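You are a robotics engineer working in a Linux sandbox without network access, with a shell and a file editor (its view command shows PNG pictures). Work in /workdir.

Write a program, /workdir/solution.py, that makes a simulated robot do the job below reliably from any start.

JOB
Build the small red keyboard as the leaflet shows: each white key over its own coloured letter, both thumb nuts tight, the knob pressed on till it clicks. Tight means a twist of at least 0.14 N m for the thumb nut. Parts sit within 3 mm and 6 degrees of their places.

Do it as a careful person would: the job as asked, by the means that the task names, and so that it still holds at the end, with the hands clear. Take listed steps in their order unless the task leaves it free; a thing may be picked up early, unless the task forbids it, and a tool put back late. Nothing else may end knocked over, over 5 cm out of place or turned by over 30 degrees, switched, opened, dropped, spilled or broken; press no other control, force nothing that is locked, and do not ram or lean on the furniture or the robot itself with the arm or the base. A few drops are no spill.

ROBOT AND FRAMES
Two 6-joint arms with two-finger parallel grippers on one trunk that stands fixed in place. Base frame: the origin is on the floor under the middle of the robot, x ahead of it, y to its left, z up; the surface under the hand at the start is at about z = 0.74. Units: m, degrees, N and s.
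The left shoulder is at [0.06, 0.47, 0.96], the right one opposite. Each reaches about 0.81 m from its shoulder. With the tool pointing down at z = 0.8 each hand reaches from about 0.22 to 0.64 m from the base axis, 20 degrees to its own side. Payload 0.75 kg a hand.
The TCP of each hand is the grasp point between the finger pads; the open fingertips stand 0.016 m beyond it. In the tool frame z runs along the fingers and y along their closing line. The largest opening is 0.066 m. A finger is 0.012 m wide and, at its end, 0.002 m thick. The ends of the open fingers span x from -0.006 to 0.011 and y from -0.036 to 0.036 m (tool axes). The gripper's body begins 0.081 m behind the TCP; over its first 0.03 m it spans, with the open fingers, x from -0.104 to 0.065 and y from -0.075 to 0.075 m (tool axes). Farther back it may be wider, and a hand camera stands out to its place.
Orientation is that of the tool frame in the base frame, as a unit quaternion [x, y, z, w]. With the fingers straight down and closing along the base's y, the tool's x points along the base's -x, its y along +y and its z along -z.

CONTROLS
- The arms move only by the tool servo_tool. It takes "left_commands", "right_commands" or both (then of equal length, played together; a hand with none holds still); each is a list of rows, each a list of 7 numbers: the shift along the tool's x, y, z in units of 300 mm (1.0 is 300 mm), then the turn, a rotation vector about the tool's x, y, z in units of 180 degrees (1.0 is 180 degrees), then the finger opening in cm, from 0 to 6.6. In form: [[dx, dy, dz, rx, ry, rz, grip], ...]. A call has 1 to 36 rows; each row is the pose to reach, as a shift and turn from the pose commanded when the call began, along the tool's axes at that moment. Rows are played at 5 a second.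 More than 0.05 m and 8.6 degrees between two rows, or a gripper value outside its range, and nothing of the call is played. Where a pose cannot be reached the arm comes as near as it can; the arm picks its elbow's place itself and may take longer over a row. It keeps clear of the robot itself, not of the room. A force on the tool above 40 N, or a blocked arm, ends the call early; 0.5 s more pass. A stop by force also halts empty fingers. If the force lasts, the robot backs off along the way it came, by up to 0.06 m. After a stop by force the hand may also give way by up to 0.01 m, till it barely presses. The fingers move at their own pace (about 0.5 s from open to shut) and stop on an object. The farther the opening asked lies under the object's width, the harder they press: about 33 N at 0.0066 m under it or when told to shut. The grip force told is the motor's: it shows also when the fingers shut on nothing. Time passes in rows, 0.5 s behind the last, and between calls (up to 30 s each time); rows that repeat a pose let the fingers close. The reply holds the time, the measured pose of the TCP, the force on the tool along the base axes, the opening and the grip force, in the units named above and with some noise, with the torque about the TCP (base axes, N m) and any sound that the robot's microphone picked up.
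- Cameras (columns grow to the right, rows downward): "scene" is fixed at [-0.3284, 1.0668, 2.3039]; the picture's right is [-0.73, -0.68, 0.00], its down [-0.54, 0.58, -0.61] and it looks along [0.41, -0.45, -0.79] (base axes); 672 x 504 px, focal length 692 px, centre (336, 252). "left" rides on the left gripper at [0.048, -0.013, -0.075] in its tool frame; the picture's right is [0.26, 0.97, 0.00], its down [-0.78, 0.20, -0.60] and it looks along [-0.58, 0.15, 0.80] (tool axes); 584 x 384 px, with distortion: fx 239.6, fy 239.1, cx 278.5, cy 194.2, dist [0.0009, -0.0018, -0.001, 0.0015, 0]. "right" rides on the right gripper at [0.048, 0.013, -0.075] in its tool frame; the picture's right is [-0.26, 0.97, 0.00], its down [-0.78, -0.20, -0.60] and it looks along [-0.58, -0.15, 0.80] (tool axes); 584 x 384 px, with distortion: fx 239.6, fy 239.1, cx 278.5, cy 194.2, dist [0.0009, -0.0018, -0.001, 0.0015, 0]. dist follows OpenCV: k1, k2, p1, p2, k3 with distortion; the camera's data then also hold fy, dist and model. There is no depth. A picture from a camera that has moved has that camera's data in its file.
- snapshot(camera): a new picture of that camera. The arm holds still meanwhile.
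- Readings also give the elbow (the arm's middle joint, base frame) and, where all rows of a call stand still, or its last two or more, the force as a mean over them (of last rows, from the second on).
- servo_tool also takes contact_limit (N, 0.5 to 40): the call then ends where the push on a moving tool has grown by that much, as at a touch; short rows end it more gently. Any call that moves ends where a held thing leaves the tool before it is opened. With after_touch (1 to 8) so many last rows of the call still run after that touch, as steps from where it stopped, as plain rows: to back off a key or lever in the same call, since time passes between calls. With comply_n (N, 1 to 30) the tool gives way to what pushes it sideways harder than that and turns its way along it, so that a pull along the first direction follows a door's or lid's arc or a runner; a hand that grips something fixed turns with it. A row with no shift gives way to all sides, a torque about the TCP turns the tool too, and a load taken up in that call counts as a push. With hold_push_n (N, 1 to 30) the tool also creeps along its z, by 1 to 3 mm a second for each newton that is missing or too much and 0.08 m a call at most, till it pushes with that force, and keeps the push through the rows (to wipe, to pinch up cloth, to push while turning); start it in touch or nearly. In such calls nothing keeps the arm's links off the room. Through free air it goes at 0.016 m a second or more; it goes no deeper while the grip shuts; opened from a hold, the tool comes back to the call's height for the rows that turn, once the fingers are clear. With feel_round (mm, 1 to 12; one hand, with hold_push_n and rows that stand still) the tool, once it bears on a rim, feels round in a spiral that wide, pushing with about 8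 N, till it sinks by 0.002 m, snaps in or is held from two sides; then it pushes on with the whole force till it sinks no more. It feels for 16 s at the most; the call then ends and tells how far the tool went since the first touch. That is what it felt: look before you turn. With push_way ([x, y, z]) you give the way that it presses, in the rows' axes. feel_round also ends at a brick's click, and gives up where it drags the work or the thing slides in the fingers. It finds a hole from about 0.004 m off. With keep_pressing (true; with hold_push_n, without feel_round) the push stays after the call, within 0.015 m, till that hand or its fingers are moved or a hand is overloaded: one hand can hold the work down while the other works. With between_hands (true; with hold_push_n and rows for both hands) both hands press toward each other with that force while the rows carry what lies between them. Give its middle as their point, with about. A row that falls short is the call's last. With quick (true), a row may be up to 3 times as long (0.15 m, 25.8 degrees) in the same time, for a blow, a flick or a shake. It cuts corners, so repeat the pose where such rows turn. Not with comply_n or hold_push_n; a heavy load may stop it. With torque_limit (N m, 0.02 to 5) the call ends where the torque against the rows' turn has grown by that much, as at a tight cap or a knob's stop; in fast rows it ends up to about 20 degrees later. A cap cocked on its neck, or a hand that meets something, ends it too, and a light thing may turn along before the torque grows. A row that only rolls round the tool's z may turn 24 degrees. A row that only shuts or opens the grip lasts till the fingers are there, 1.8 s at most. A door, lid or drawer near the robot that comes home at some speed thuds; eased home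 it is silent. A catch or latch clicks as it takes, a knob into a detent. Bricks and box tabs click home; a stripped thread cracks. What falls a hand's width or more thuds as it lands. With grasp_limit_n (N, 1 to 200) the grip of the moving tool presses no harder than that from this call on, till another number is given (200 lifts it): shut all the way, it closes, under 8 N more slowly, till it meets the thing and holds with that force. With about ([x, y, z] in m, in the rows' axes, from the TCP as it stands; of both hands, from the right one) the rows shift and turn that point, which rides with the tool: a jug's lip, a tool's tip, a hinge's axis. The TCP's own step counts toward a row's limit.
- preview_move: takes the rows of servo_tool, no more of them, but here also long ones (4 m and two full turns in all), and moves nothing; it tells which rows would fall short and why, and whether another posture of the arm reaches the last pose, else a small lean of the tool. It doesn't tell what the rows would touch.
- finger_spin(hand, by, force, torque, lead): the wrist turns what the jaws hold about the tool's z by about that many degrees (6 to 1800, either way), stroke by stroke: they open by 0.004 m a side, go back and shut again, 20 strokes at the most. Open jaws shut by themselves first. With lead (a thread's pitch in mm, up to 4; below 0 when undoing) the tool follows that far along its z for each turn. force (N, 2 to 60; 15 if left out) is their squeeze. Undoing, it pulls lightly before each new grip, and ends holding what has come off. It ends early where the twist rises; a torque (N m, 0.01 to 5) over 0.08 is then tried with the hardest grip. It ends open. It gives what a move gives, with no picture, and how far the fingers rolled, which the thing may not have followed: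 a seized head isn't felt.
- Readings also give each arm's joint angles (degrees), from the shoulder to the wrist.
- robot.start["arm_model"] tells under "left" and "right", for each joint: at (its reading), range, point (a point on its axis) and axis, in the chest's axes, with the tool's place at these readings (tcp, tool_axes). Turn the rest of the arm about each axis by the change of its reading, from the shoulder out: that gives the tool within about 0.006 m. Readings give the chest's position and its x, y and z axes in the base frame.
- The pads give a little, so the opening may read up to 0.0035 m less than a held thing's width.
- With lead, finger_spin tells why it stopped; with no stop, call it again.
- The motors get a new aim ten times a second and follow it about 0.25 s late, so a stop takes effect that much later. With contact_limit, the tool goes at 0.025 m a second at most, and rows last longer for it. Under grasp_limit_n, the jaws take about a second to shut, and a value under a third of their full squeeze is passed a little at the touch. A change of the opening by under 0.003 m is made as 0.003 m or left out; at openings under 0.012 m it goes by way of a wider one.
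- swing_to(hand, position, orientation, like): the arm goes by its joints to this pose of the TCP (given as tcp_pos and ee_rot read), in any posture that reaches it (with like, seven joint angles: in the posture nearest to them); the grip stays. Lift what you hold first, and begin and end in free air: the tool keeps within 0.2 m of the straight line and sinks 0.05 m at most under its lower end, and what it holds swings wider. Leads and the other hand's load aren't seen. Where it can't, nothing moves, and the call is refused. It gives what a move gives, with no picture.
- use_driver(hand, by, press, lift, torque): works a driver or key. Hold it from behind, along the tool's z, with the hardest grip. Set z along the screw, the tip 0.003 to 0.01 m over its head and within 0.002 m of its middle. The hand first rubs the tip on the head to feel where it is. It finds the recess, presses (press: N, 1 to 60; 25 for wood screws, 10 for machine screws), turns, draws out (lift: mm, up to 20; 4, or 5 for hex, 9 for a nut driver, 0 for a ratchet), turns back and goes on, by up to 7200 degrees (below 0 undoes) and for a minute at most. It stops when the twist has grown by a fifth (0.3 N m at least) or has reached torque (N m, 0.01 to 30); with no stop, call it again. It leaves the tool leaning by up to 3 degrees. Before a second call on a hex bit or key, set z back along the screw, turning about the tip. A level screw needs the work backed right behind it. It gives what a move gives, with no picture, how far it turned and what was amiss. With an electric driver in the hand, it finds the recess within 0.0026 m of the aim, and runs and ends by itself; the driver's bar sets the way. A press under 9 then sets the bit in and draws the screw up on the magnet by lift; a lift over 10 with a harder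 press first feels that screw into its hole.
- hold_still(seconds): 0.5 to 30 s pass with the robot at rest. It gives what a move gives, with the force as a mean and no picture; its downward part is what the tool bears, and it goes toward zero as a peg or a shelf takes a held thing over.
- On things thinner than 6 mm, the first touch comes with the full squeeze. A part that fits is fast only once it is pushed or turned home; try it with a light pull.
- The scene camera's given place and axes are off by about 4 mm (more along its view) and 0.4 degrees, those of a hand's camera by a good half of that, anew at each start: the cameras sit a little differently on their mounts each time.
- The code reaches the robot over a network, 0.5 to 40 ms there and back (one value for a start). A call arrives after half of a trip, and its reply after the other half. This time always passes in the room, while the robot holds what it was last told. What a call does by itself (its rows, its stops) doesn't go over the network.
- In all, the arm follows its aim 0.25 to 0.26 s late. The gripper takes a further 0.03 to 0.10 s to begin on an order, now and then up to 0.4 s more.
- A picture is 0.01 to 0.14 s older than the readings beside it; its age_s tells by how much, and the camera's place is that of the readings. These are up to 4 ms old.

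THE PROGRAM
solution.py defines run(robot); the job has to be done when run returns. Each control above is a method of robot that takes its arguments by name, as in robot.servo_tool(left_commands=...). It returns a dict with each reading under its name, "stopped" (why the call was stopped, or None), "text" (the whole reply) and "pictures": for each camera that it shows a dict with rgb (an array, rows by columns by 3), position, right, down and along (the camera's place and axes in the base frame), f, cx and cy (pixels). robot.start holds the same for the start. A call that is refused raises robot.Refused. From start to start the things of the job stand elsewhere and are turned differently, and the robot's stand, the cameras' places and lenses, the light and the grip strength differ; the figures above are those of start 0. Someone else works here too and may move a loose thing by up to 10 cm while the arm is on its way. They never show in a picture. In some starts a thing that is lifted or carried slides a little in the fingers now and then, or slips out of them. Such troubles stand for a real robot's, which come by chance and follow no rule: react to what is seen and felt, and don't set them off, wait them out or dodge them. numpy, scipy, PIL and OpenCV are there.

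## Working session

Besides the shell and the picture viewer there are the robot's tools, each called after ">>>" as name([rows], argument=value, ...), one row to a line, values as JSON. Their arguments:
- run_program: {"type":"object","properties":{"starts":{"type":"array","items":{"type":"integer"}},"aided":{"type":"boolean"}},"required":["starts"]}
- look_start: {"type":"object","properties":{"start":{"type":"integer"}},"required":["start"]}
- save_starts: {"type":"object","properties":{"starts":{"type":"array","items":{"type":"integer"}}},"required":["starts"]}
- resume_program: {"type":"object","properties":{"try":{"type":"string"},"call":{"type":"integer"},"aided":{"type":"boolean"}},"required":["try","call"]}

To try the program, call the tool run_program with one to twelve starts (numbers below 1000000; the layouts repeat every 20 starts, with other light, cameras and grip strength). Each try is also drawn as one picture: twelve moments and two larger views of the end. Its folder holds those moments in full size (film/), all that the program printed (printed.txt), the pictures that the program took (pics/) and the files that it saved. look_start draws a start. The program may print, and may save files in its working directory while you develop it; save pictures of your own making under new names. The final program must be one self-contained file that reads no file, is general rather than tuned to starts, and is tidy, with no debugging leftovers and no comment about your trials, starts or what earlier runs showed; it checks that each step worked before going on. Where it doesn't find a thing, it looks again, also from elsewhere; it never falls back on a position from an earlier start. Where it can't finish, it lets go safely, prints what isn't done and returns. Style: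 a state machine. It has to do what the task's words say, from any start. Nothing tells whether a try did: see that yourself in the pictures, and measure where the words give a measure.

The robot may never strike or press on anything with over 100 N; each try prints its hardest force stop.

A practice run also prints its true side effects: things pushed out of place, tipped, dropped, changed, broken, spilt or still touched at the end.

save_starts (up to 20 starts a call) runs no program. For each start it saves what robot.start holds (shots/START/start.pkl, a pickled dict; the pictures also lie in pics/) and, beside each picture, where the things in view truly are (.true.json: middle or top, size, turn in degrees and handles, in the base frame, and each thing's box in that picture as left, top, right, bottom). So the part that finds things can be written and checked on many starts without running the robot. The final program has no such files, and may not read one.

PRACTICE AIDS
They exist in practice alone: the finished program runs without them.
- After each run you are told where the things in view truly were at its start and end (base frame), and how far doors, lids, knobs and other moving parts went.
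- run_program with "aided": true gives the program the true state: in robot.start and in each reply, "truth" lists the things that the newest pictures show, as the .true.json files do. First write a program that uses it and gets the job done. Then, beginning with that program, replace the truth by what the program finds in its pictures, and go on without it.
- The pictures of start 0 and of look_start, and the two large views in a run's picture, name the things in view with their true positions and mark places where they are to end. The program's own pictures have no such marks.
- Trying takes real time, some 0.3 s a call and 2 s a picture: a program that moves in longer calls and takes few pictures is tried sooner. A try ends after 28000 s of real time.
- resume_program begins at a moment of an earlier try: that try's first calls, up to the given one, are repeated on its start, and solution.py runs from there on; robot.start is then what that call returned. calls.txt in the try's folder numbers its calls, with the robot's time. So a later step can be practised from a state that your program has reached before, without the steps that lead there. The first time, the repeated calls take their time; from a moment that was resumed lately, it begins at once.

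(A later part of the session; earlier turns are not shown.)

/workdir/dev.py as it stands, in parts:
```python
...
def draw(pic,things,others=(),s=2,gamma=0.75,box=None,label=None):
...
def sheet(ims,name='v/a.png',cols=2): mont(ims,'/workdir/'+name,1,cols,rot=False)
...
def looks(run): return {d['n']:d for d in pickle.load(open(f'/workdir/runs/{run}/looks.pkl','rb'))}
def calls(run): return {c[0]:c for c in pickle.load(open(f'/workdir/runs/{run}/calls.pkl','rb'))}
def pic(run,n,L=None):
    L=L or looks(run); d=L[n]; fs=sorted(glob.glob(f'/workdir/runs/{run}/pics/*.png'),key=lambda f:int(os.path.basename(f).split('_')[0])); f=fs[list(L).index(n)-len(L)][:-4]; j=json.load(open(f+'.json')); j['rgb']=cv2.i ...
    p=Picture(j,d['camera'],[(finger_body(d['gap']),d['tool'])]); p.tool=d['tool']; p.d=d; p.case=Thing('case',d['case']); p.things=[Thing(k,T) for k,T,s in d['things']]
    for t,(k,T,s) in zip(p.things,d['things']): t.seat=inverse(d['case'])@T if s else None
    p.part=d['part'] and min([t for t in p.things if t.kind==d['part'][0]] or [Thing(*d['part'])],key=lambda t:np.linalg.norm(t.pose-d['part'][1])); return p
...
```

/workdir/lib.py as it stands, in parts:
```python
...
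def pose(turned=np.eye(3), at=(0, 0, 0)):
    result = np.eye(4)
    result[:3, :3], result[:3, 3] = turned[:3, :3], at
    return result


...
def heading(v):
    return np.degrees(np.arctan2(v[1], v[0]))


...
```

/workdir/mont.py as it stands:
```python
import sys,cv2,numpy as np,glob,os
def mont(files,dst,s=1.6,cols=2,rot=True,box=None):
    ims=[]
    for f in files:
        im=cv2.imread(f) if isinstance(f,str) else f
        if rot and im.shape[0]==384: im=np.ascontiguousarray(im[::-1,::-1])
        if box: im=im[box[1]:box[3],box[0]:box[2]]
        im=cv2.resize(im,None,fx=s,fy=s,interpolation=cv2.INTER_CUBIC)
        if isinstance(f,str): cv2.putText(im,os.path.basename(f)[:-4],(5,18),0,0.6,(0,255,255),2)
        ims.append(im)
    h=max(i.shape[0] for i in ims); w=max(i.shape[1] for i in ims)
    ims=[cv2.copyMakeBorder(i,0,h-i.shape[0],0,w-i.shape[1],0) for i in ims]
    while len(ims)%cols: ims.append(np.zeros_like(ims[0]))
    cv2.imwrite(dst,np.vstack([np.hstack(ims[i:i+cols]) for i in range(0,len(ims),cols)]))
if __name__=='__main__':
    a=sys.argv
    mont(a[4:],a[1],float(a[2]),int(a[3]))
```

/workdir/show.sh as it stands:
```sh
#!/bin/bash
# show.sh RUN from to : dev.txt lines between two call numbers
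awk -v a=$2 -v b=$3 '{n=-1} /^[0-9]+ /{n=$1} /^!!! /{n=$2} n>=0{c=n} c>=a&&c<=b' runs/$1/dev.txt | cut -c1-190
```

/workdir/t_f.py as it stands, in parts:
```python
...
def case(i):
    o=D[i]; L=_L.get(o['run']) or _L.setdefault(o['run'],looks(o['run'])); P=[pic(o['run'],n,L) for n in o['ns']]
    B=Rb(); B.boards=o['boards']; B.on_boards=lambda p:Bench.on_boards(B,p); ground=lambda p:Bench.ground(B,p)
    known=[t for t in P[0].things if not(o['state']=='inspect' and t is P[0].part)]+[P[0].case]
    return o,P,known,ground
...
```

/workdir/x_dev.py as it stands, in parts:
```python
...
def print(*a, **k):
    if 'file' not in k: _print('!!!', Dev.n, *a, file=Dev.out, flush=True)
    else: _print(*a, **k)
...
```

```bash
cd /workdir; ./show.sh 035_start25 1420 1830 | cut -c1-170 | head -150
```

```text
1428 PICK
    [1432] hover 0.75/43 [ 0.4  1.3  0.7  0.4  0.2 -0.1]
    settle 2 calls 0.43
    gap 21.4 at [-0.2 -1.7  0.6  0.2 -0.2 -0. ]
1437 SET_DOWN
    [1443] see_load 0.84/35 [ 0.6 -0.7 -1.2  0.2  0.2 -0.1]
    held True [ 0.3  0.6 -0.7  0.2  0.2  0.1]
1447 CHOOSE right thumb nut
    plan nut [347.5 -20.  754.5] tilt 20 left cost 1.0 tips [0. 0. 4.] pitch 0 open 36 
1447 INSPECT
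!!! 1448 inspect: the left arm was stopped: out of reach
1448 RECOVER
!!! 1449 recover: the left arm was stopped: out of reach
1449 RECOVER
!!! 1450 recover: the left arm was stopped: out of reach
1450 RECOVER
1451 CHOOSE right thumb nut
    plan nut [347.5 -20.  754.5] tilt 20 left cost 1.0 tips [0. 0. 4.] pitch 0 open 36 
1451 INSPECT
    [1455] seen nut 0.79/36 [347.5 -20.  754.5] [  0.8  -2.   -0.8 -30.9  12.6  31.3]
    [1458] seen nut 0.73/72 [347.5 -20.  754.5] [  2.1   0.1  -1.3 -19.5 -13.3 -57. ]
    plan nut [344.1 -19.  753.7] tilt 3 left cost 0.1 tips [0. 0. 4.] pitch 0 open 36 
1458 PICK
    [1463] hover 0.76/39 [ 0.7 -0.1  0.1  0.3  0.1 -0. ]
    settle 2 calls 0.66
    gap 21.8 at [-0.5  1.2  0.   0.  -0.1 -0.2]
1468 ALIGN
    [1475] see_load 0.76/35 [ 0.7 -0.1  0.7  2.7 -0.2  0.1]
    held True [-1.6  0.7  0.8 -0.2  2.7  0.1]
    [1475] follow_case 0.74/610 [ 1.2  1.1 -0.1 -0.2 -0.3 -0.3]
    settle 6 calls 0.34
1481 THREAD
    [1485] see_load 0.78/36 [-0.   0.   1.  -0.8 -1.   0.1]
    held True [-1.3  0.3  1.8 -1.1  1.9  0.2]
    off seat [1.5 0.8]
1486 RUN_DOWN
    [1494] stroke [125.    0.  285.    8.2   0.1] turned 285 False tips [-1.  -1.7  8. ]
    [1502] stroke [125.    0.  285.    8.2   0.1] turned 285 False tips [ 0.9 -0.1  3.2]
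    [1506] stroke [125.    0.  285.    8.2   0.1] turned 285 False tips [-0.4 -0.5  4.6]
!!! 1519 run_down: the fingers do not come to rest round the nut
1519 RECOVER
1520 FIND_NUT
    [1526] follow_case 0.69/868 [ 1.4  0.9  0.3 -0.1 -0.2  0.4]
    [1526] seen_in_seat 0.70/37 [-0.2 -0.1  2.4  1.2 -0.2  0. ]
    off seat [0.2 2.4]
    off seat [0.2 2.4]
    settle 8 calls 0.48
1537 RUN_DOWN
    [1540] stroke [125.    0.  285.    8.2   0.1] turned 285 False tips [0.1 0.6 4.4]
    [1548] stroke [125.    0.  285.    8.2   0.1] turned 285 False tips [0.2 1.7 6.7]
    [1560] stroke [125.    0.  285.    8.2   0.1] turned 285 False tips [-0.  -0.   7.2]
      [1569]  stopped in row 24 (left hand): the torque grew by the amount asked; the commanded pose is now the measured one
    [1570] stroke [125.    0.  285.    8.2   0.1] turned 185 True tips [-0.1  1.4  3.4]
1570 TIGHTEN
    [1572] follow_case 0.76/266 [ 0.5  0.9  0.1 -0.  -0.  -0.1]
    [1578] stroke [-110.     2.5   15.     1.5    0.5] turned 14 False tips [ 0.8 -1.4  6. ]
    [1584] stroke [-70.    2.5  15.    1.5   0.5] turned 14 False tips [ 1.2 -0.1  6. ]
    [1594] stroke [-30.    2.5  15.    1.5   0.5] turned 14 False tips [ 4.2  1.4 15. ]
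!!! 1607 tighten: the fingers do not come to rest round the nut
1607 RECOVER
1608 FIND_NUT
    [1614] follow_case 0.70/866 [ 1.3  0.6  0.4 -0.1 -0.2  0.3]
    [1614] seen_in_seat 0.73/37 [-0.2 -0.1  0.3  1.3 -0.2 -0. ]
    off seat [0.2 0.3]
    off seat [0.2 0.3]
    settle 1 calls 0.47
1618 RUN_DOWN
      [1620]  stopped in row 3 (left hand): the torque grew by the amount asked; the commanded pose is now the measured one
    [1621] stroke [125.    0.  285.    8.2   0.1] turned 16 True tips [-3.8  1.   4.6]
1621 TIGHTEN
    [1623] follow_case 0.72/670 [ 0.4  1.2  0.2 -0.2 -0.3 -0.3]
    [1631] stroke [-110.     2.5   15.     1.5    0.5] turned 14 False tips [-0.4 -1.1  4.3]
    [1637] stroke [-70.    2.5  15.    1.5   0.5] turned 14 False tips [ 0.5 -2.2  7.5]
    [1645] stroke [-30.    2.5  15.    1.5   0.5] turned 14 False tips [ 2.3 -1.   2.8]
    [1659] stroke [10.   2.5 15.   1.5  0.5] turned 15 False tips [ 1.6 -0.4  1.8]
      [1666]  stopped in row 4 (left hand): the torque grew by the amount asked; the commanded pose is now the measured one
    [1667] stroke [50.   2.5 24.   1.5  0.2] turned 4 True tips [-0.6  1.   9.3]
    [1677] stroke [120.    2.5  12.    1.5   0.5] turned 12 False tips [-3.2 -0.6  4.2]
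1678 CHECK
    [1682] follow_case 0.68/843 [-0.9 -1.3 -0.2 -0.1 -0.1  0. ]
    [1682] seen_in_seat 0.69/38 [ 0.1 -0.   0.4  1.3  0.  -0. ]
    off seat [0.1 0.4]
    off seat [0.1 0.4]
1682 CHOOSE knob
    plan knob [ 545.9 -300.7  749. ] tilt 0 right cost 5.6 tips [ 0.  -2.   7.5] pitch 30 open 34 rest [357.4 -20.  746. ] tilt 0
1682 INSPECT
    [1686] seen knob 0.79/30 [ 545.9 -300.7  749. ] [-0.  -0.2 -0.2  0.   0.1  0.2]
    plan knob [ 545.8 -300.8  748.8] tilt 0 right cost 5.6 tips [ 0.  -2.   7.5] pitch 30 open 34 rest [357.4 -20.  746. ] tilt 0
1686 PICK
    [1691] hover 0.64/42 [-0.4 -0.3  0.8 -0.   0.4  0. ]
    settle 2 calls 0.58
    gap 19.3 at [-0.8  0.7  0.3 -0.1 -0.2 -0.6]
1697 SET_DOWN
    [1705] see_load 0.79/33 [-0.6  0.1 -0.8  0.8  0.1  0. ]
    held True [-0.7 -0.6 -0.5  0.1  0.8  0.1]
1709 CHOOSE knob
    plan knob [357.4 -20.  755.9] tilt 0 left cost 0.1 tips [0. 0. 7.] pitch 0 open 34 
1709 INSPECT
    [1715] seen knob 0.72/39 [357.4 -20.  755.9] [ 4.5  0.3  0.8 -0.  -0.4 -0.1]
    plan knob [355.5 -24.  756.7] tilt 0 left cost 0.2 tips [0. 0. 7.] pitch 0 open 34 
1715 PICK
    [1720] hover 0.70/44 [ 0.7 -0.4 -0.2  0.2 -0.4  0.1]
    settle 3 calls 0.35
    gap 19.9 at [0.2 0.2 0.7 0.2 0.1 0.1]
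1726 ALIGN
    [1732] see_load 0.68/38 [ 0.5 -0.4 -0.9 -0.9  0.2 -0.1]
    held True [ 0.3  0.6 -0.2  0.2 -0.9 -0.1]
    [1732] follow_case 0.67/570 [ 0.5  0.6  0.2 -0.  -0.1 -0.1]
    settle 3 calls 0.35
1735 PRESS
    off seat [2.8 9. ]
    off seat [9.3 7.7]
    off seat [9.3 7.7]
    [1740] see_load 0.69/39 [ 0.3 -1.6  3.  -0.1 -0.1 -0. ]
    held True [-1.4  0.8  2.8  0.1 -1.  -0.1]
    off seat [ 9.7 10.5]
!!! 1740 press: the knob has not clicked
1740 RECOVER
1741 ALIGN
    [1746] see_load 0.70/39 [ 0.  -0.1  0.2 -0.1 -0.1  0.1]
    held True [-1.5  0.8  3.   0.  -1.2 -0.1]
    [1746] follow_case 0.70/600 [-0.  -0.   0.1 -0.1 -0.1 -0.1]
    settle 7 calls 0.15
1753 PRESS
    off seat [ 1.  10.2]
    off seat [ 1.8 10. ]
    off seat [2.2 9.7]
    [1760] see_load 0.72/39 [-0.  -0.5  0.4 -0.1  0.1  0. ]
    held True [-2.   0.8  3.4  0.2 -1.2 -0. ]
    off seat [ 2.4 10. ]
    off seat [ 2.4 10. ]
!!! 1760 press: the knob has not clicked
1760 RECOVER
1761 ALIGN
    [1766] see_load 0.72/36 [ 0.1 -0.1  0.2  0.3  0.7 -0.1]
    held True [-2.2  1.1  3.6  0.9 -0.9 -0.1]
    [1766] follow_case 0.68/590 [ 0.2  0.3  0.2 -0.1 -0.1  0.1]
    settle 3 calls 0.52
1769 PRESS
    off seat [ 0.6 10.1]
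    off seat [0.6 9.9]
    off seat [1.5 9.9]
    [1776] see_load 0.73/36 [-0.1 -0.   0.1  0.6  0.2 -0.1]
    held True [-2.4  1.1  3.7  1.1 -0.4 -0.3]
    off seat [1.9 9.9]
    off seat [1.9 9.9]
!!! 1776 press: the knob has not clicked
1776 RECOVER
1777 ALIGN
    [1782] see_load 0.73/38 [-0.1 -0.1  0.3  0.3  0.9  0. ]
```

```bash
cd /workdir; cat src/50_arm.py
```

```text
# ---------------------------------------------------------------------------
# The arms. Their joints read off by small constant angles, which pictures of
# the case reveal, and rest short of their aim by what friction holds back.
# ---------------------------------------------------------------------------

JOINTS = [0, 1, 3, 4, 5, 6]
DOWN = turn(Y, 180)
FRICTION = np.radians([0.25, 0.52, 0.38, 0.08, 0.1, 0.28])
RUN_UP = np.radians([0.7, -1.3, -0.9, -1.7, 2.2, 2.0])
EASING = (1, 1, 0.5, 0.25, 0.12, 0.06, 0.03, 0)
FULLY_OPEN, EMPTY_GAP, HOVER, BACK_OFF = 66.0, 5.0, 35.0, 55.0
TWIST_WEIGHT = np.r_[np.ones(3), np.full(3, 200.0 ** 2)]


class Trouble(Exception):
    """A step went otherwise than planned."""


class Stopped(Trouble):
    """An arm did not get to the end of a move."""


def read_pose(axes, position):
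    return pose(Rotation.from_matrix(np.array(axes, float).T).as_matrix(), 1000 * np.array(position))


def camera_of(data):
    return read_pose([data['right'], data['down'], data['along']], data['position'])


def finger_body(gap):
    """The fingers in the tool's frame, as the hand's camera sees them."""
    def ring(corners, z, side):
        return [(x, side * (gap / 2 + y), z) for x, y in corners[::side]]

    blade = [(-31, 8), (16, 6.5), (24.5, 34), (-31, 34)], -58, [(-3.5, 0.2), (10, 0.2), (10, 2.3), (-3.5, 2.3)], 16.3
    knuckle = [(0, 8), (24, 8), (24, 31), (0, 31)], -58, [(0, 8), (25, 8), (25, 31), (0, 31)], -41
    return Body([Piece(ring(*part[:2], side), ring(*part[2:], side), 'finger', edges=None)
                 for part, side in product((blade, knuckle), (1, -1))])


class Chain:
    """An arm's kinematics."""

    def __init__(self, start, side):
        model, chest = start['arm_model'][side], read_pose(start['chest axes'], start['chest position'])
        self.zero, self.limits = (np.radians(np.array(model[key])[JOINTS]) for key in ('at', 'range'))
        self.points = apply(chest, 1000 * np.array(model['point'])[JOINTS])
        self.axes = unit(np.array(model['axis'])[JOINTS]) @ chest[:3, :3].T
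        self.tool = chest @ read_pose(model['tool_axes'], model['tcp'])
        shoulder, elbow, wrist = self.points[[1, 2, 4]]
        self.shoulder, self.wrist = shoulder, apply(inverse(self.tool), wrist)
        self.span = np.linalg.norm(elbow - shoulder) + np.linalg.norm(wrist - elbow)

    def forward(self, joints):
        """The tool's pose and its Jacobian."""
        R, at, axes, points = np.eye(3), np.zeros(3), [], []
        for axis, point, angle in zip(self.axes, self.points, joints - self.zero):
            axes.append(R @ axis)
            points.append(R @ point + at)
            R = R @ rotation(axis * angle)
            at = points[-1] - R @ point
        T = pose(R, at) @ self.tool
        return T, np.vstack([np.cross(axes, T[:3, 3] - points).T, np.transpose(axes)])

    def at(self, joints):
        return self.forward(joints)[0]

    def spare_reach(self, T):
        return self.span - np.linalg.norm(T[..., :3, :] @ np.r_[self.wrist, 1] - self.shoulder, axis=-1)

    def solve(self, T, near=None):
        """The joints for a pose of the tool, or None."""
        if near is None:
            swing = heading(apply(T, self.wrist) - self.shoulder) - heading(self.points[4] - self.shoulder)
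            near = np.radians([np.degrees(self.zero[0]) + wrapped(swing) * self.axes[0, 2], 30, 60, 0, 80, 0])
            here, J = self.forward(near)
            near[5] = np.radians(heading(here[:3, :3].T @ T[:3, 0])) * (J[3:, 5] @ here[:3, 2])
            joints = self.solve(T, near)
            return None if joints is None else np.r_[joints[:5], np.radians(wrapped(np.degrees(joints[5])))]
        joints = np.array(near)
        for _ in range(25):
            here, J = self.forward(joints)
            miss = np.r_[T[:3, 3] - here[:3, 3], cv2.Rodrigues(T[:3, :3] @ here[:3, :3].T)[0].ravel()]
            step = np.linalg.solve(J.T @ (J * TWIST_WEIGHT[:, None]) + 1e-2 * np.eye(6), J.T @ (TWIST_WEIGHT * miss))
            joints += step * min(1, 0.4 / (np.abs(step).max() + 1e-12))
            if np.abs(step).max() < 1e-4:
                return joints if np.abs(miss[:3]).max() < 0.3 else None
        return None


class Arm:
    def __init__(self, robot, side):
        self.robot, self.side = robot, side
        self.chain = Chain(robot.start, side)
        self.offsets, self.opening = np.zeros(6), FULLY_OPEN
        self.load, self.held = None, np.eye(4)
        self.read(robot.start)
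        self.aim = self.joints.copy()
        self.told_mount = inverse(self.chain.at(self.joints)) @ camera_of(robot.start['pictures'][side])
        self.mount = self.told_mount

    def read(self, reply):
        """Take in a reply; the joint angles are sharpened by the more finely given pose."""
        self.reply = reply
        joints = np.radians(np.array(self.reading('joint angles'))[JOINTS])
        here, J = self.chain.forward(joints)
        told = pose(Rotation.from_quat(self.reading('ee_rot')).as_matrix(), 1000 * np.array(self.reading('tcp_pos')))
        miss = np.r_[told[:3, 3] - here[:3, 3], rotation_vector(told @ here.T)]
        weight = stiffness(0.12, 0.05)
        self.joints = joints + np.linalg.solve(J.T @ weight @ J + np.eye(6) / np.radians(0.04) ** 2, J.T @ weight @ miss)
        self.gap = 1000 * self.reading('finger_gap')
        if self.load:
            self.load.pose = self.tool @ self.held

    def reading(self, name):
        return self.reply[f'{self.side}_{name}']

    @property
    def tool(self):
        return self.chain.at(self.joints + self.offsets)

    def posture(self, T, spare=7.0):
        """Joint readings that put the tool at T, well away from limits and singular postures; or None."""
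        joints = self.chain.solve(T) if self.chain.spare_reach(T) > spare else None
        if joints is None:
            return None
        joints = joints - self.offsets
        room = np.minimum(joints - self.chain.limits[:, 0], self.chain.limits[:, 1] - joints).min()
        return joints if room > np.radians(2) and joints[4] > np.radians(15) else None

    def reaches(self, T):
        """Whether the tool gets to a pose from above."""
        return all(self.posture(shift(z=height) @ T, 5) is not None for height in (0, HOVER))

    def rolled(self, T, degrees):
        """The pose T, turned about the tool's z so that the last joint reads so much."""
        joints = self.chain.solve(T)
        if joints is None:
            raise Trouble('a pose is out of reach')
        return self.chain.at(np.r_[joints[:5], np.radians(degrees) + self.offsets[5]])

    def line(self, first, last, pace):
        """Joint readings along a straight line between two postures, pace mm apart."""
        ends = [self.chain.at(joints)[:3, 3] for joints in (first, last)]
        change = last - first
        swing = np.abs(change[[0, 3, 5]]).sum() + abs(change[[1, 2, 4]].sum())
        count = int(max(np.linalg.norm(ends[1] - ends[0]), np.degrees(swing) * 5) / pace) + 1
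        path = []
        for share in np.arange(1, count) / count:
            joints = first + share * change
            straight = self.chain.solve(pose(self.chain.at(joints), ends[0] + share * (ends[1] - ends[0])), joints)
            path.append(joints if straight is None else straight)
        return path + [last]

    def aims_for(self, path):
        """Aims that lead a path by each joint's friction, at most a row apart; and which joints move."""
        aims, before, lean = [self.aim], self.joints, np.zeros(6)
        for joints in path:
            moving = np.abs(joints - before) > np.radians(0.1)
            lean, before = np.where(moving, np.sign(joints - before), lean), np.where(moving, joints, before)
            distance, angle = apart(self.chain.at(aims[-1]), self.chain.at(joints + lean * FRICTION))
            aims += list(np.linspace(aims[-1], joints + lean * FRICTION, int(max(distance / 44, angle / 7.8)) + 2)[1:])
        return aims[1:], lean != 0

    def follow(self, path, learn=1.0, **options):
        """Play a path of joint readings; learn is the share of the final miss that later moves allow for."""
        aims, moved = self.aims_for(path)
        while aims:
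            origin, rows = inverse(self.chain.at(self.aim)), []
            while aims and len(rows) < 19:
                self.aim = aims.pop(0)
                twist = to_twist(origin @ self.chain.at(self.aim))
                rows.append([*map(float, twist[:3] / 300), *map(float, twist[3:] / np.pi), self.opening / 10])
            if not self.play(rows + rows[-1:], **options):
                raise Stopped(f'the {self.side} arm was stopped: {self.reply["stopped"] or "out of reach"}')
        self.aim = self.aim + learn * moved * (self.joints - path[-1])

    def play(self, rows, **options):
        """One servo call; tells whether it ran to its end."""
        self.read(self.robot.servo_tool(**{f'{self.side}_commands': rows}, **options))
        short = self.reply['stopped'] or any('out of reach' in key for key in self.reply)
        self.aim = self.joints if short else self.aim
        if self.load and self.gap < EMPTY_GAP:
            raise Trouble('the part has slipped from the fingers')
        return not short

    def joints_for(self, T):
        joints = self.posture(T, spare=2.0)
        if joints is None:
            raise Trouble('a pose is out of reach')
        return joints

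    def move(self, *poses, pace=32.0, learn=1.0, **options):
        path = [self.joints]
        for T in poses:
            path += self.line(path[-1], self.joints_for(T), pace)
        self.follow(path[1:], learn, **options)

    def off(self, T, guides):
        """How far sideways the worst of some points of the tool's frame is from where T has it."""
        return np.linalg.norm((apply(self.tool, guides) - apply(T, guides))[:, :2], axis=1).max()

    def settle(self, T, guides, tolerance):
        """Ease down to a pose, always the same way, until the joints' scatter leaves the guides within tolerance."""
        joints = self.joints_for(T)
        for attempt in range(14):
            self.follow([joints + share * RUN_UP for share in EASING], learn=0.4 + 0.4 / (1 + attempt))
            if self.off(T, guides) < tolerance * (1 + attempt / 10) and abs(self.tool[2, 3] - T[2, 3]) < 1.5:
                return
        raise Trouble('the hand does not come to rest where it should')

    def relax(self):
        """Aim at where the joints are, so that they do not creep on when the arm is shaken."""
        self.follow([self.joints], learn=0)

    def nudge(self, T):
        self.move(T, pace=1.5, learn=0.4)
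        self.relax()

    def roll(self, degrees, step, **options):
        """Turn the last joint alone, clockwise seen from above; tells whether it went all the way."""
        turns = np.linspace(0, degrees, int(abs(degrees) / step) + 2)[1:]
        rows = [[0.0] * 5 + [float(angle / 180), self.opening / 10] for angle in turns]
        self.aim = self.aim - np.radians(degrees) * np.eye(6)[5]
        return self.play(rows + rows[-1:], **options)

    def roll_to(self, degrees):
        if abs(np.degrees(self.joints[5]) - degrees) > 5:
            self.roll(np.degrees(self.joints[5]) - degrees, 23)

    def push(self, force):
        """Press along the tool's z; tells whether something snapped in."""
        self.play([[0.0] * 6 + [self.opening / 10]] * 15, hold_push_n=force)
        self.aim = self.joints
        return any(sound in str(self.reply.get('heard')) for sound in ('snap', 'click'))

    def grip(self, opening, **options):
        self.opening = float(np.clip(opening, 0, FULLY_OPEN))
        self.play([[0.0] * 6 + [self.opening / 10]] * 3, **options)

    def look(self):
        self.read(self.robot.hold_still(seconds=0.5))
        picture = Picture(self.robot.snapshot(camera=self.side)['pictures'][self.side], np.eye(4))
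        picture.arm, picture.joints, picture.fingers = self, self.joints, finger_body(self.gap)
        return self.placed(picture)

    def placed(self, picture):
        """Give a picture the place that the present calibration puts it at."""
        picture.tool = self.chain.at(picture.joints + self.offsets)
        picture.camera, picture.hidden = picture.tool @ self.mount, [(picture.fingers, picture.tool)]
        return picture

    def viewpoint(self, target, yaw, tilt, distance):
        """The tool's pose that shows a point in the part of the picture that the fingers leave free."""
        R = turn(Z, yaw) @ turn(Y, tilt) @ DOWN
        return shift(*target) @ R @ shift(*-apply(self.mount, distance * unit(np.array([0, -0.3, 1]))))
```

```bash
cd /workdir; export OMP_NUM_THREADS=1 OPENBLAS_NUM_THREADS=1; ./show.sh 035_start25 1783 1970 | cut -c1-150 | grep -v "held True\|plan knob" | head -90; cat > t_j.py <<'EOF'
from dev import *
run='035_start25'; L=looks(run); C=calls(run)
ims=[]
for n in (1732,1740,1746,1760,1776,1792):
    p=pic(run,n,L)
    print(n,p.case.pose[:3,3],heading(p.case.pose[:3,0]),[(t['name'],np.round(np.array(t['centre'])*1000,1),t.get('yaw'),t.get('tilt')) for t in C[n][4].get('truth',[]) if 'case' in t['name'] or 'keyboard' in t['name'] or 'knob' in t['name']])
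    ims.append(draw(p,[(p.case.body,p.case.pose)]+[(p.part.body,p.part.pose)],s=3,box=(170,40,400,230),label=n))
sheet(ims,cols=2)
for n in range(1733,1742): 
    if n in C: print(n,C[n][1],str(C[n][4].get('stopped')),C[n][4].get('left_ft_force'),C[n][4].get('left_tcp_pos'),C[n][4].get('heard'))
for n in range(1753,1761): 
    if n in C: print(n,C[n][1],str(C[n][4].get('stopped')),C[n][4].get('left_ft_force'),C[n][4].get('left_tcp_pos'),C[n][4].get('heard'))
EOF
python t_j.py
```

```text
1785 PRESS
    off seat [ 0.5 10.5]
    off seat [ 0.6 10.1]
    off seat [0.8 9.8]
    [1792] see_load 0.75/38 [-0.1  0.1 -0.   0.5  0.3  0.1]
    off seat [1.  9.7]
    off seat [1.  9.7]
!!! 1792 press: the knob has not clicked
1792 RECOVER
1793 SET_DOWN
    [1799] see_load 0.68/37 [-0.1  0.2 -0.5  0.   0.6 -0.1]
1803 CHOOSE knob
1803 INSPECT
    [1807] seen knob 0.73/35 [354.8 -23.5 756.5] [-2.6  2.2  0.3 -0.3  0.6  0.2]
1807 PICK
    [1811] hover 0.69/45 [ 0.4  0.   0.1  0.2 -0.4 -0. ]
    settle 8 calls 0.76
    gap 19.3 at [-0.4 -0.2  0.8  0.3  0.1 -0. ]
    DROP knob [360.1 -22.1 830.6]
!!! 1825 pick: the part has slipped from the fingers
1825 RECOVER
1827 SEARCH
    forgot []
    [1840] seen knob 0.76/30 [359.8 -21.4 754.7] [ 0.  -0.1 -0.   0.2 -0.4 -0. ]
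    closer 17 [('knob', [360, -22, 755], 0)] missing []
1840 CHOOSE knob
1840 INSPECT
    [1845] seen knob 0.73/37 [359.9 -21.6 754.6] [ -0.7  -0.7   1.3  -0.    0.2 -39.6]
1845 PICK
    [1849] hover 0.73/44 [ 0.2 -0.4  0.3  0.  -0.4  0. ]
    settle 9 calls 0.17
    gap 19.9 at [ 0.5  0.5 -0.2 -0.1  0.1 -0.1]
    DROP knob [361.  -20.7 814.9]
!!! 1865 pick: the part has slipped from the fingers
1865 RECOVER
1867 SEARCH
    forgot []
    [1880] seen knob 0.77/31 [366.4 -31.5 755.8] [ 0.1  0.4 -0.4  0.1  0.1  0.2]
    closer 17 [('knob', [367, -31, 755], 0)] missing []
1880 CHOOSE knob
1880 INSPECT
    [1885] seen knob 0.77/37 [366.5 -31.1 755.4] [ 0.4 -1.7  1.2 -0.3  0.2  0. ]
1885 PICK
    [1889] hover 0.67/43 [ 1.  -0.4 -0.   0.1 -0.2  0.1]
    settle 1 calls 0.40
    gap 19.9 at [-2.5  0.5  0.6 -0.1 -0.4  0. ]
1893 ALIGN
    [1899] see_load 0.68/39 [ 0.4  1.7 -1.1 -1.  -0.2  0. ]
!!! 1899 align: the part does not sit in the fingers as it should
1899 RECOVER
1900 ALIGN
    [1904] see_load 0.61/40 [-0.   0.1  0.2  0.3  0.2  0. ]
!!! 1904 align: the part does not sit in the fingers as it should
1904 RECOVER
1905 ALIGN
    [1909] see_load 0.62/40 [ 0.   0.  -0.1  0.4  0.   0. ]
!!! 1909 align: the part does not sit in the fingers as it should
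1909 RECOVER
1910 ALIGN
    [1914] see_load 0.59/39 [ 0.  -0.1  0.2  0.1  0.2  0.1]
!!! 1914 align: the part does not sit in the fingers as it should
1914 RECOVER
1915 SET_DOWN
    [1920] see_load 0.71/40 [ 0.1 -0.3  0.2  0.3 -0.3 -0. ]
1924 CHOOSE knob
1924 INSPECT
    [1929] seen knob 0.74/34 [365.9 -32.4 756.6] [-2.2  2.6  0.8 -0.2  0.3 -0.2]
1929 PICK
    [1933] hover 0.71/44 [ 0.5 -0.5 -0.4  0.1 -0.1 -0. ]
    settle 5 calls 0.15
    gap 19.3 at [ 0.2  0.   0.7  0.1  0.2 -0.1]
1941 ALIGN
    [1946] see_load 0.73/35 [ 0.5 -0.5 -1.2 -0.8  0.4  0. ]
    [1946] follow_case 0.71/568 [-0.1  0.   0.4 -0.  -0.1 -0.2]
    settle 2 calls 0.44
1948 PRESS
    off seat [ 1.3 10.9]
    off seat [8.3 7.8]
    off seat [8.3 7.8]
    [1953] see_load 0.73/36 [-0.2 -0.7  1.2 -0.4  2.   0.1]
    off seat [8.3 9. ]
!!! 1953 press: the knob has not clicked
1953 RECOVER
1954 SET_DOWN
    [1959] see_load 0.75/34 [-0.2 -0.4  0.6 -0.2  1.5  0. ]
1963 CHOOSE knob
1963 FINISH
!!! 1965 Not done: knob
1732 [427.39 144.74 739.81] -90.07484653491565 [('small keyboard case', array([428., 139., 770.]), -91.0, 0)]
1740 [428.02 144.23 740.17] -90.16259287264684 [('small keyboard case', array([428., 139., 770.]), -91.0, 0)]
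1746 [428.02 144.23 740.17] -90.16259287264684 [('small keyboard case', array([428., 139., 770.]), -91.0, 0)]
1760 [428.   144.25 740.08] -90.22756405791442 [('small keyboard case', array([428., 139., 770.]), -91.0, 0)]
1776 [428.26 144.04 740.16] -90.12800210035043 [('small keyboard case', array([428., 139., 770.]), -91.0, 0)]
1792 [428.41 143.88 740.26] -90.0922776148757 [('small keyboard case', array([428., 138., 770.]), -91.0, 0)]
1733 align None [3.3, -4.0, 2.6] [0.5024, 0.0841, 0.8153] None
1734 align None [-10.9, 9.2, 1.1] [0.4998, 0.086, 0.8129] None
1735 align None [-4.5, 3.3, 1.0] [0.5013, 0.0851, 0.8171] None
1736 press None [-9.7, 9.4, 2.4] [0.5033, 0.083, 0.8137] None
1737 press None [-5.5, 4.8, 11.4] [0.5083, 0.0798, 0.8124] None
1738 press None [-3.6, 3.7, 10.4] [0.5086, 0.0795, 0.8124] None
1739 press None [-3.8, 3.3, 11.5] [0.5092, 0.079, 0.8122] None
1740 press None None None None
1741 recover None [-0.2, 1.8, -5.3] [0.5032, 0.0831, 0.8298] None
1753 align None [-14.4, 10.1, 1.9] [0.5028, 0.0851, 0.8111] None
1754 press None [7.8, -7.3, 6.3] [0.5034, 0.0843, 0.8114] None
1755 press None [-7.0, 5.9, 13.1] [0.5039, 0.084, 0.8112] None
1756 press None [-4.3, 2.2, 17.9] [0.5046, 0.0839, 0.8109] None
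1757 press None [-5.4, 6.1, 24.0] [0.5051, 0.0838, 0.8108] None
1758 press None [-6.2, 5.9, 23.8] [0.5051, 0.0838, 0.8108] None
1759 press None [-5.7, 6.3, 23.4] [0.5051, 0.0838, 0.8108] None
1760 press None None None None
```

View /workdir/v/a.png

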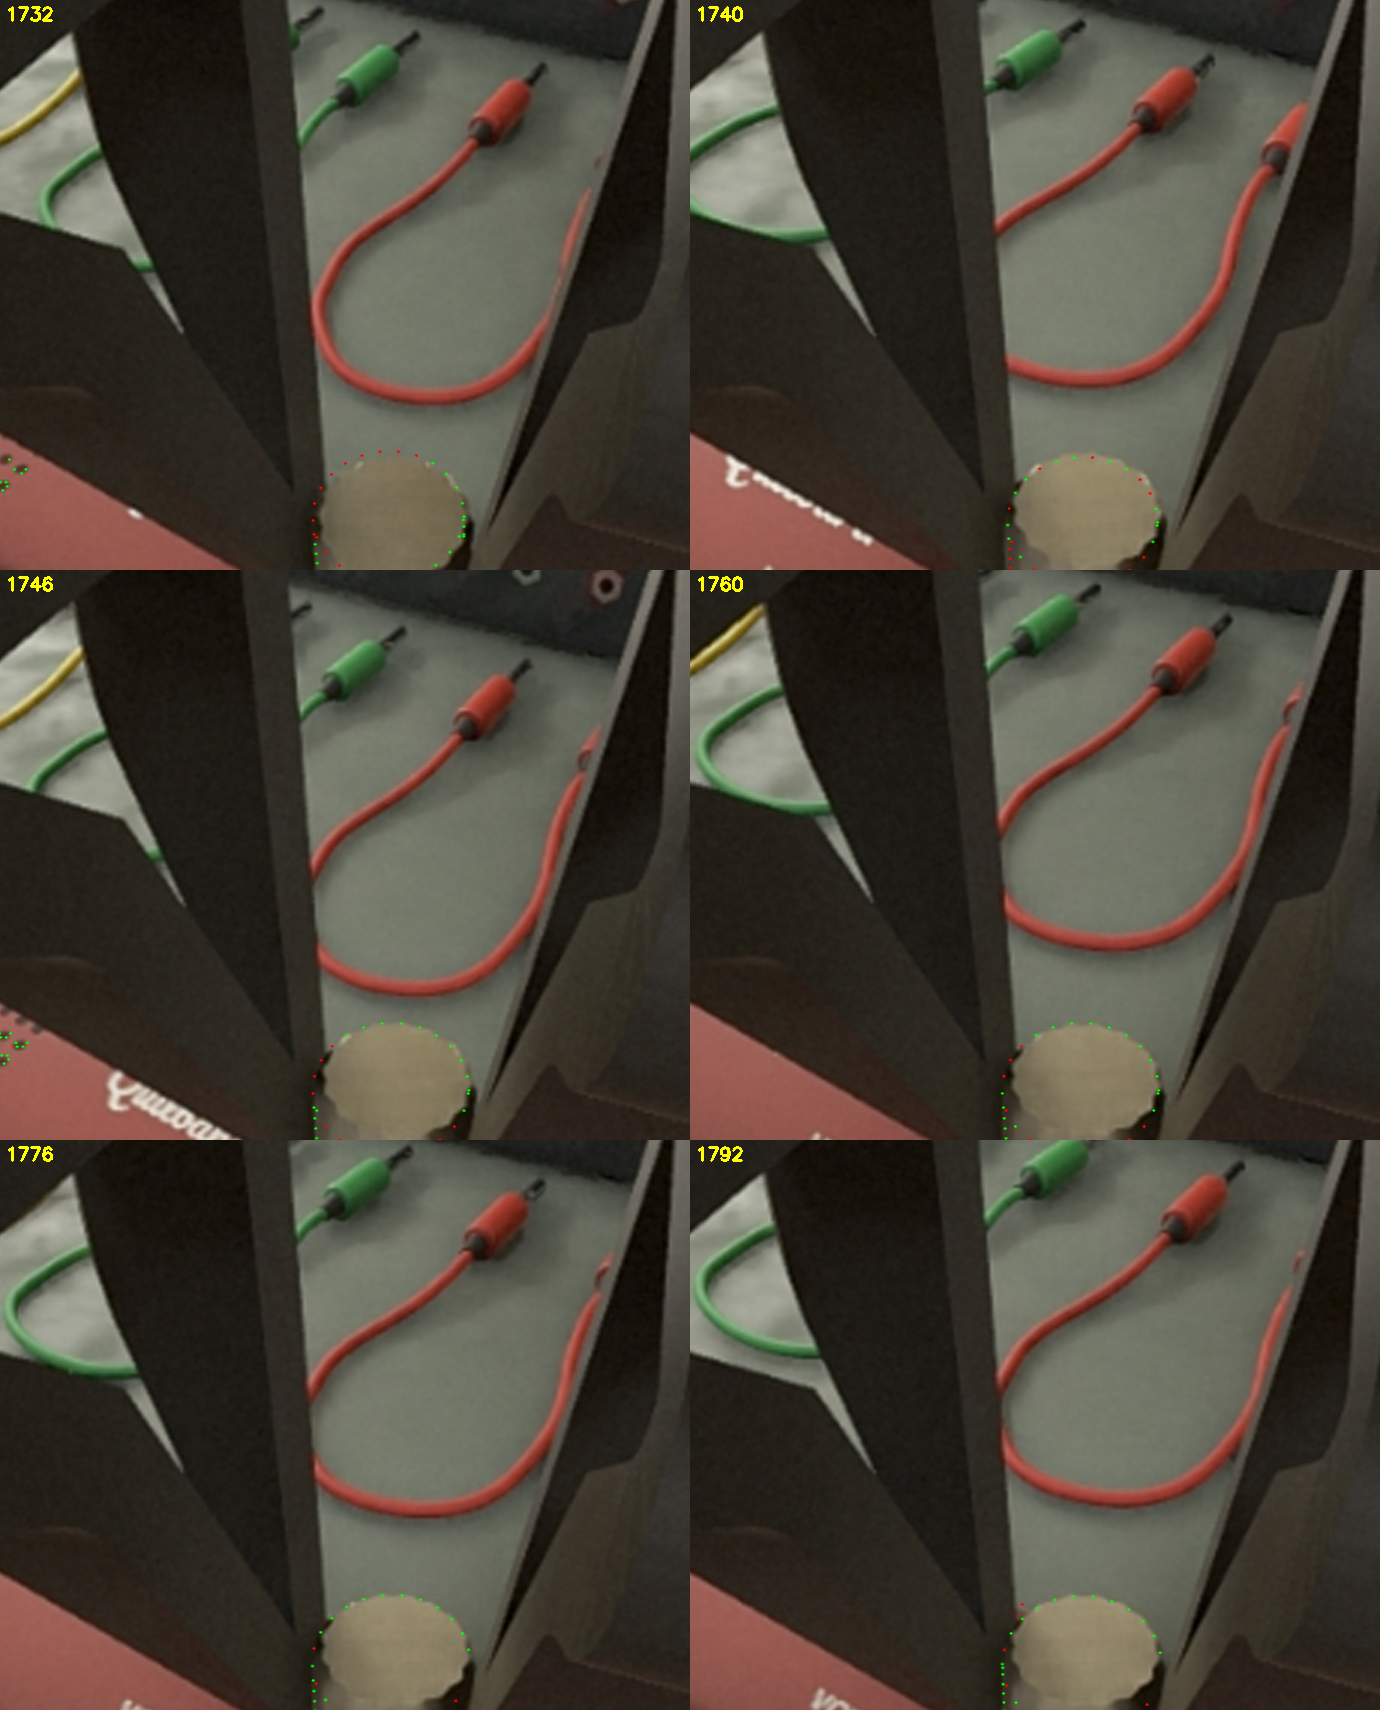

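```bash
cd /workdir; for r in 029 030 031 032 033 034 035; do echo "== $r"; cat runs/${r}_*/dev.txt | grep '!!!' | sed 's/!!! [0-9]* //' | sort | uniq -c | sort -rn | head -12 | cut -c1-110; done; grep -l "knob has not clicked" runs/*/dev.txt; grep -rn "feel_round" --include=*.py . | grep -v "^./runs" | head
```

```text
== 029
     32 insert: the part has not gone onto its pins
     24 check: the part does not sit in its seat
     13 align: the hand does not come to rest where it should
      7 black key 5: no way to grip it
      6 align: the left arm was stopped: stopped in row 9 (left hand): the force on the tool passed its limit 
      5 align: the left arm was stopped: stopped in row 8 (left hand): the force on the tool passed its limit 
      4 align: the part does not sit in the fingers as it should
      4 Not done: black key 2, black key 3, black key 4, black key 5, rail, left thumb nut, right thumb nut, k
      4 Not done: black key 1, black key 2, black key 3, black key 4, black key 5, rail, left thumb nut, right
      3 pick: the left arm was stopped: stopped in row 8 (left hand): the force on the tool passed its limit a
      3 black key 3: no way to grip it
      3 align: the left arm was stopped: stopped in row 7 (left hand): the force on the tool passed its limit 
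== 030
     25 insert: the part has not found its way in
     21 tighten: the nut is not tight yet
      6 The keyboard is built.
      5 thread: the nut is not between the fingers
      4 thread: the part has not gone onto its pins
      4 align: the part has slipped from the fingers
      4 align: the left arm was stopped: stopped in row 9 (left hand): the force on the tool passed its limit 
      3 tighten: the nut is not between the fingers
      2 thread: the part has slipped from the fingers
      2 recover: the part has slipped from the fingers
      2 align: the left arm was stopped: stopped in row 9 (left hand): the force on the tool passed its limit 
      1 run_down: the nut is not between the fingers
== 031
     12 find_nut: a pose is out of reach
      7 The keyboard is built.
      1 tighten: the nut is not between the fingers
      1 thread: the nut has not found its thread
      1 press: the knob has not clicked
      1 insert: the part has not found its way in
      1 align: the part has slipped from the fingers
      1 Not done: right thumb nut, knob
== 032
     32 insert: the part has not found its way in
     11 The keyboard is built.
      4 insert: the part has not gone onto its pins
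      3 tighten: the nut is not tight yet
      3 press: the knob has not clicked
      3 black key 5: no way to grip it
      3 align: the part has slipped from the fingers
      3 align: the part does not sit in the fingers as it should
      1 set_down: the part has slipped from the fingers
      1 pick: the part has slipped from the fingers
      1 pick: a pose is out of reach
      1 black key 5: not seen in its seat
== 033
     21 insert: the part has not found its way in
     12 The keyboard is built.
      6 insert: the part has not gone onto its pins
      1 tighten: the nut is not tight yet
      1 pick: the part has slipped from the fingers
      1 pick: a pose is out of reach
== 034
     82 pick: the part has slipped from the fingers
     46 pick: the fingers have not closed on the part
     25 run_down: the nut does not come to a stop
     15 insert: the part has not found its way in
     11 hand_over: the fingers have not closed on the part
      7 black key 5: no way to grip it
      4 black key 4: no way to grip it
      4 The keyboard is built.
      3 align: the part does not sit in the fingers as it should
      3 Not done: black key 5, rail, left thumb nut, right thumb nut, knob
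      2 insert: the part has not gone onto its pins
      2 black key 5: not found
== 035
    102 pick: the part has slipped from the fingers
     22 pick: the part lies the other way up
     20 insert: the part has not found its way in
      8 The keyboard is built.
      5 press: the knob has not clicked
      4 align: the part does not sit in the fingers as it should
      3 pick: the right arm was stopped: out of reach
      3 insert: the part has not gone onto its pins
      2 run_down: the nut does not come to a stop
      2 recover: the left arm was stopped: out of reach
      2 align: the hand does not come to rest where it should
      2 Not done: right thumb nut, knob
runs/030_start122/dev.txt
runs/031_start143/dev.txt
runs/032_start165/dev.txt
runs/032_start178/dev.txt
runs/035_start25/dev.txt
```

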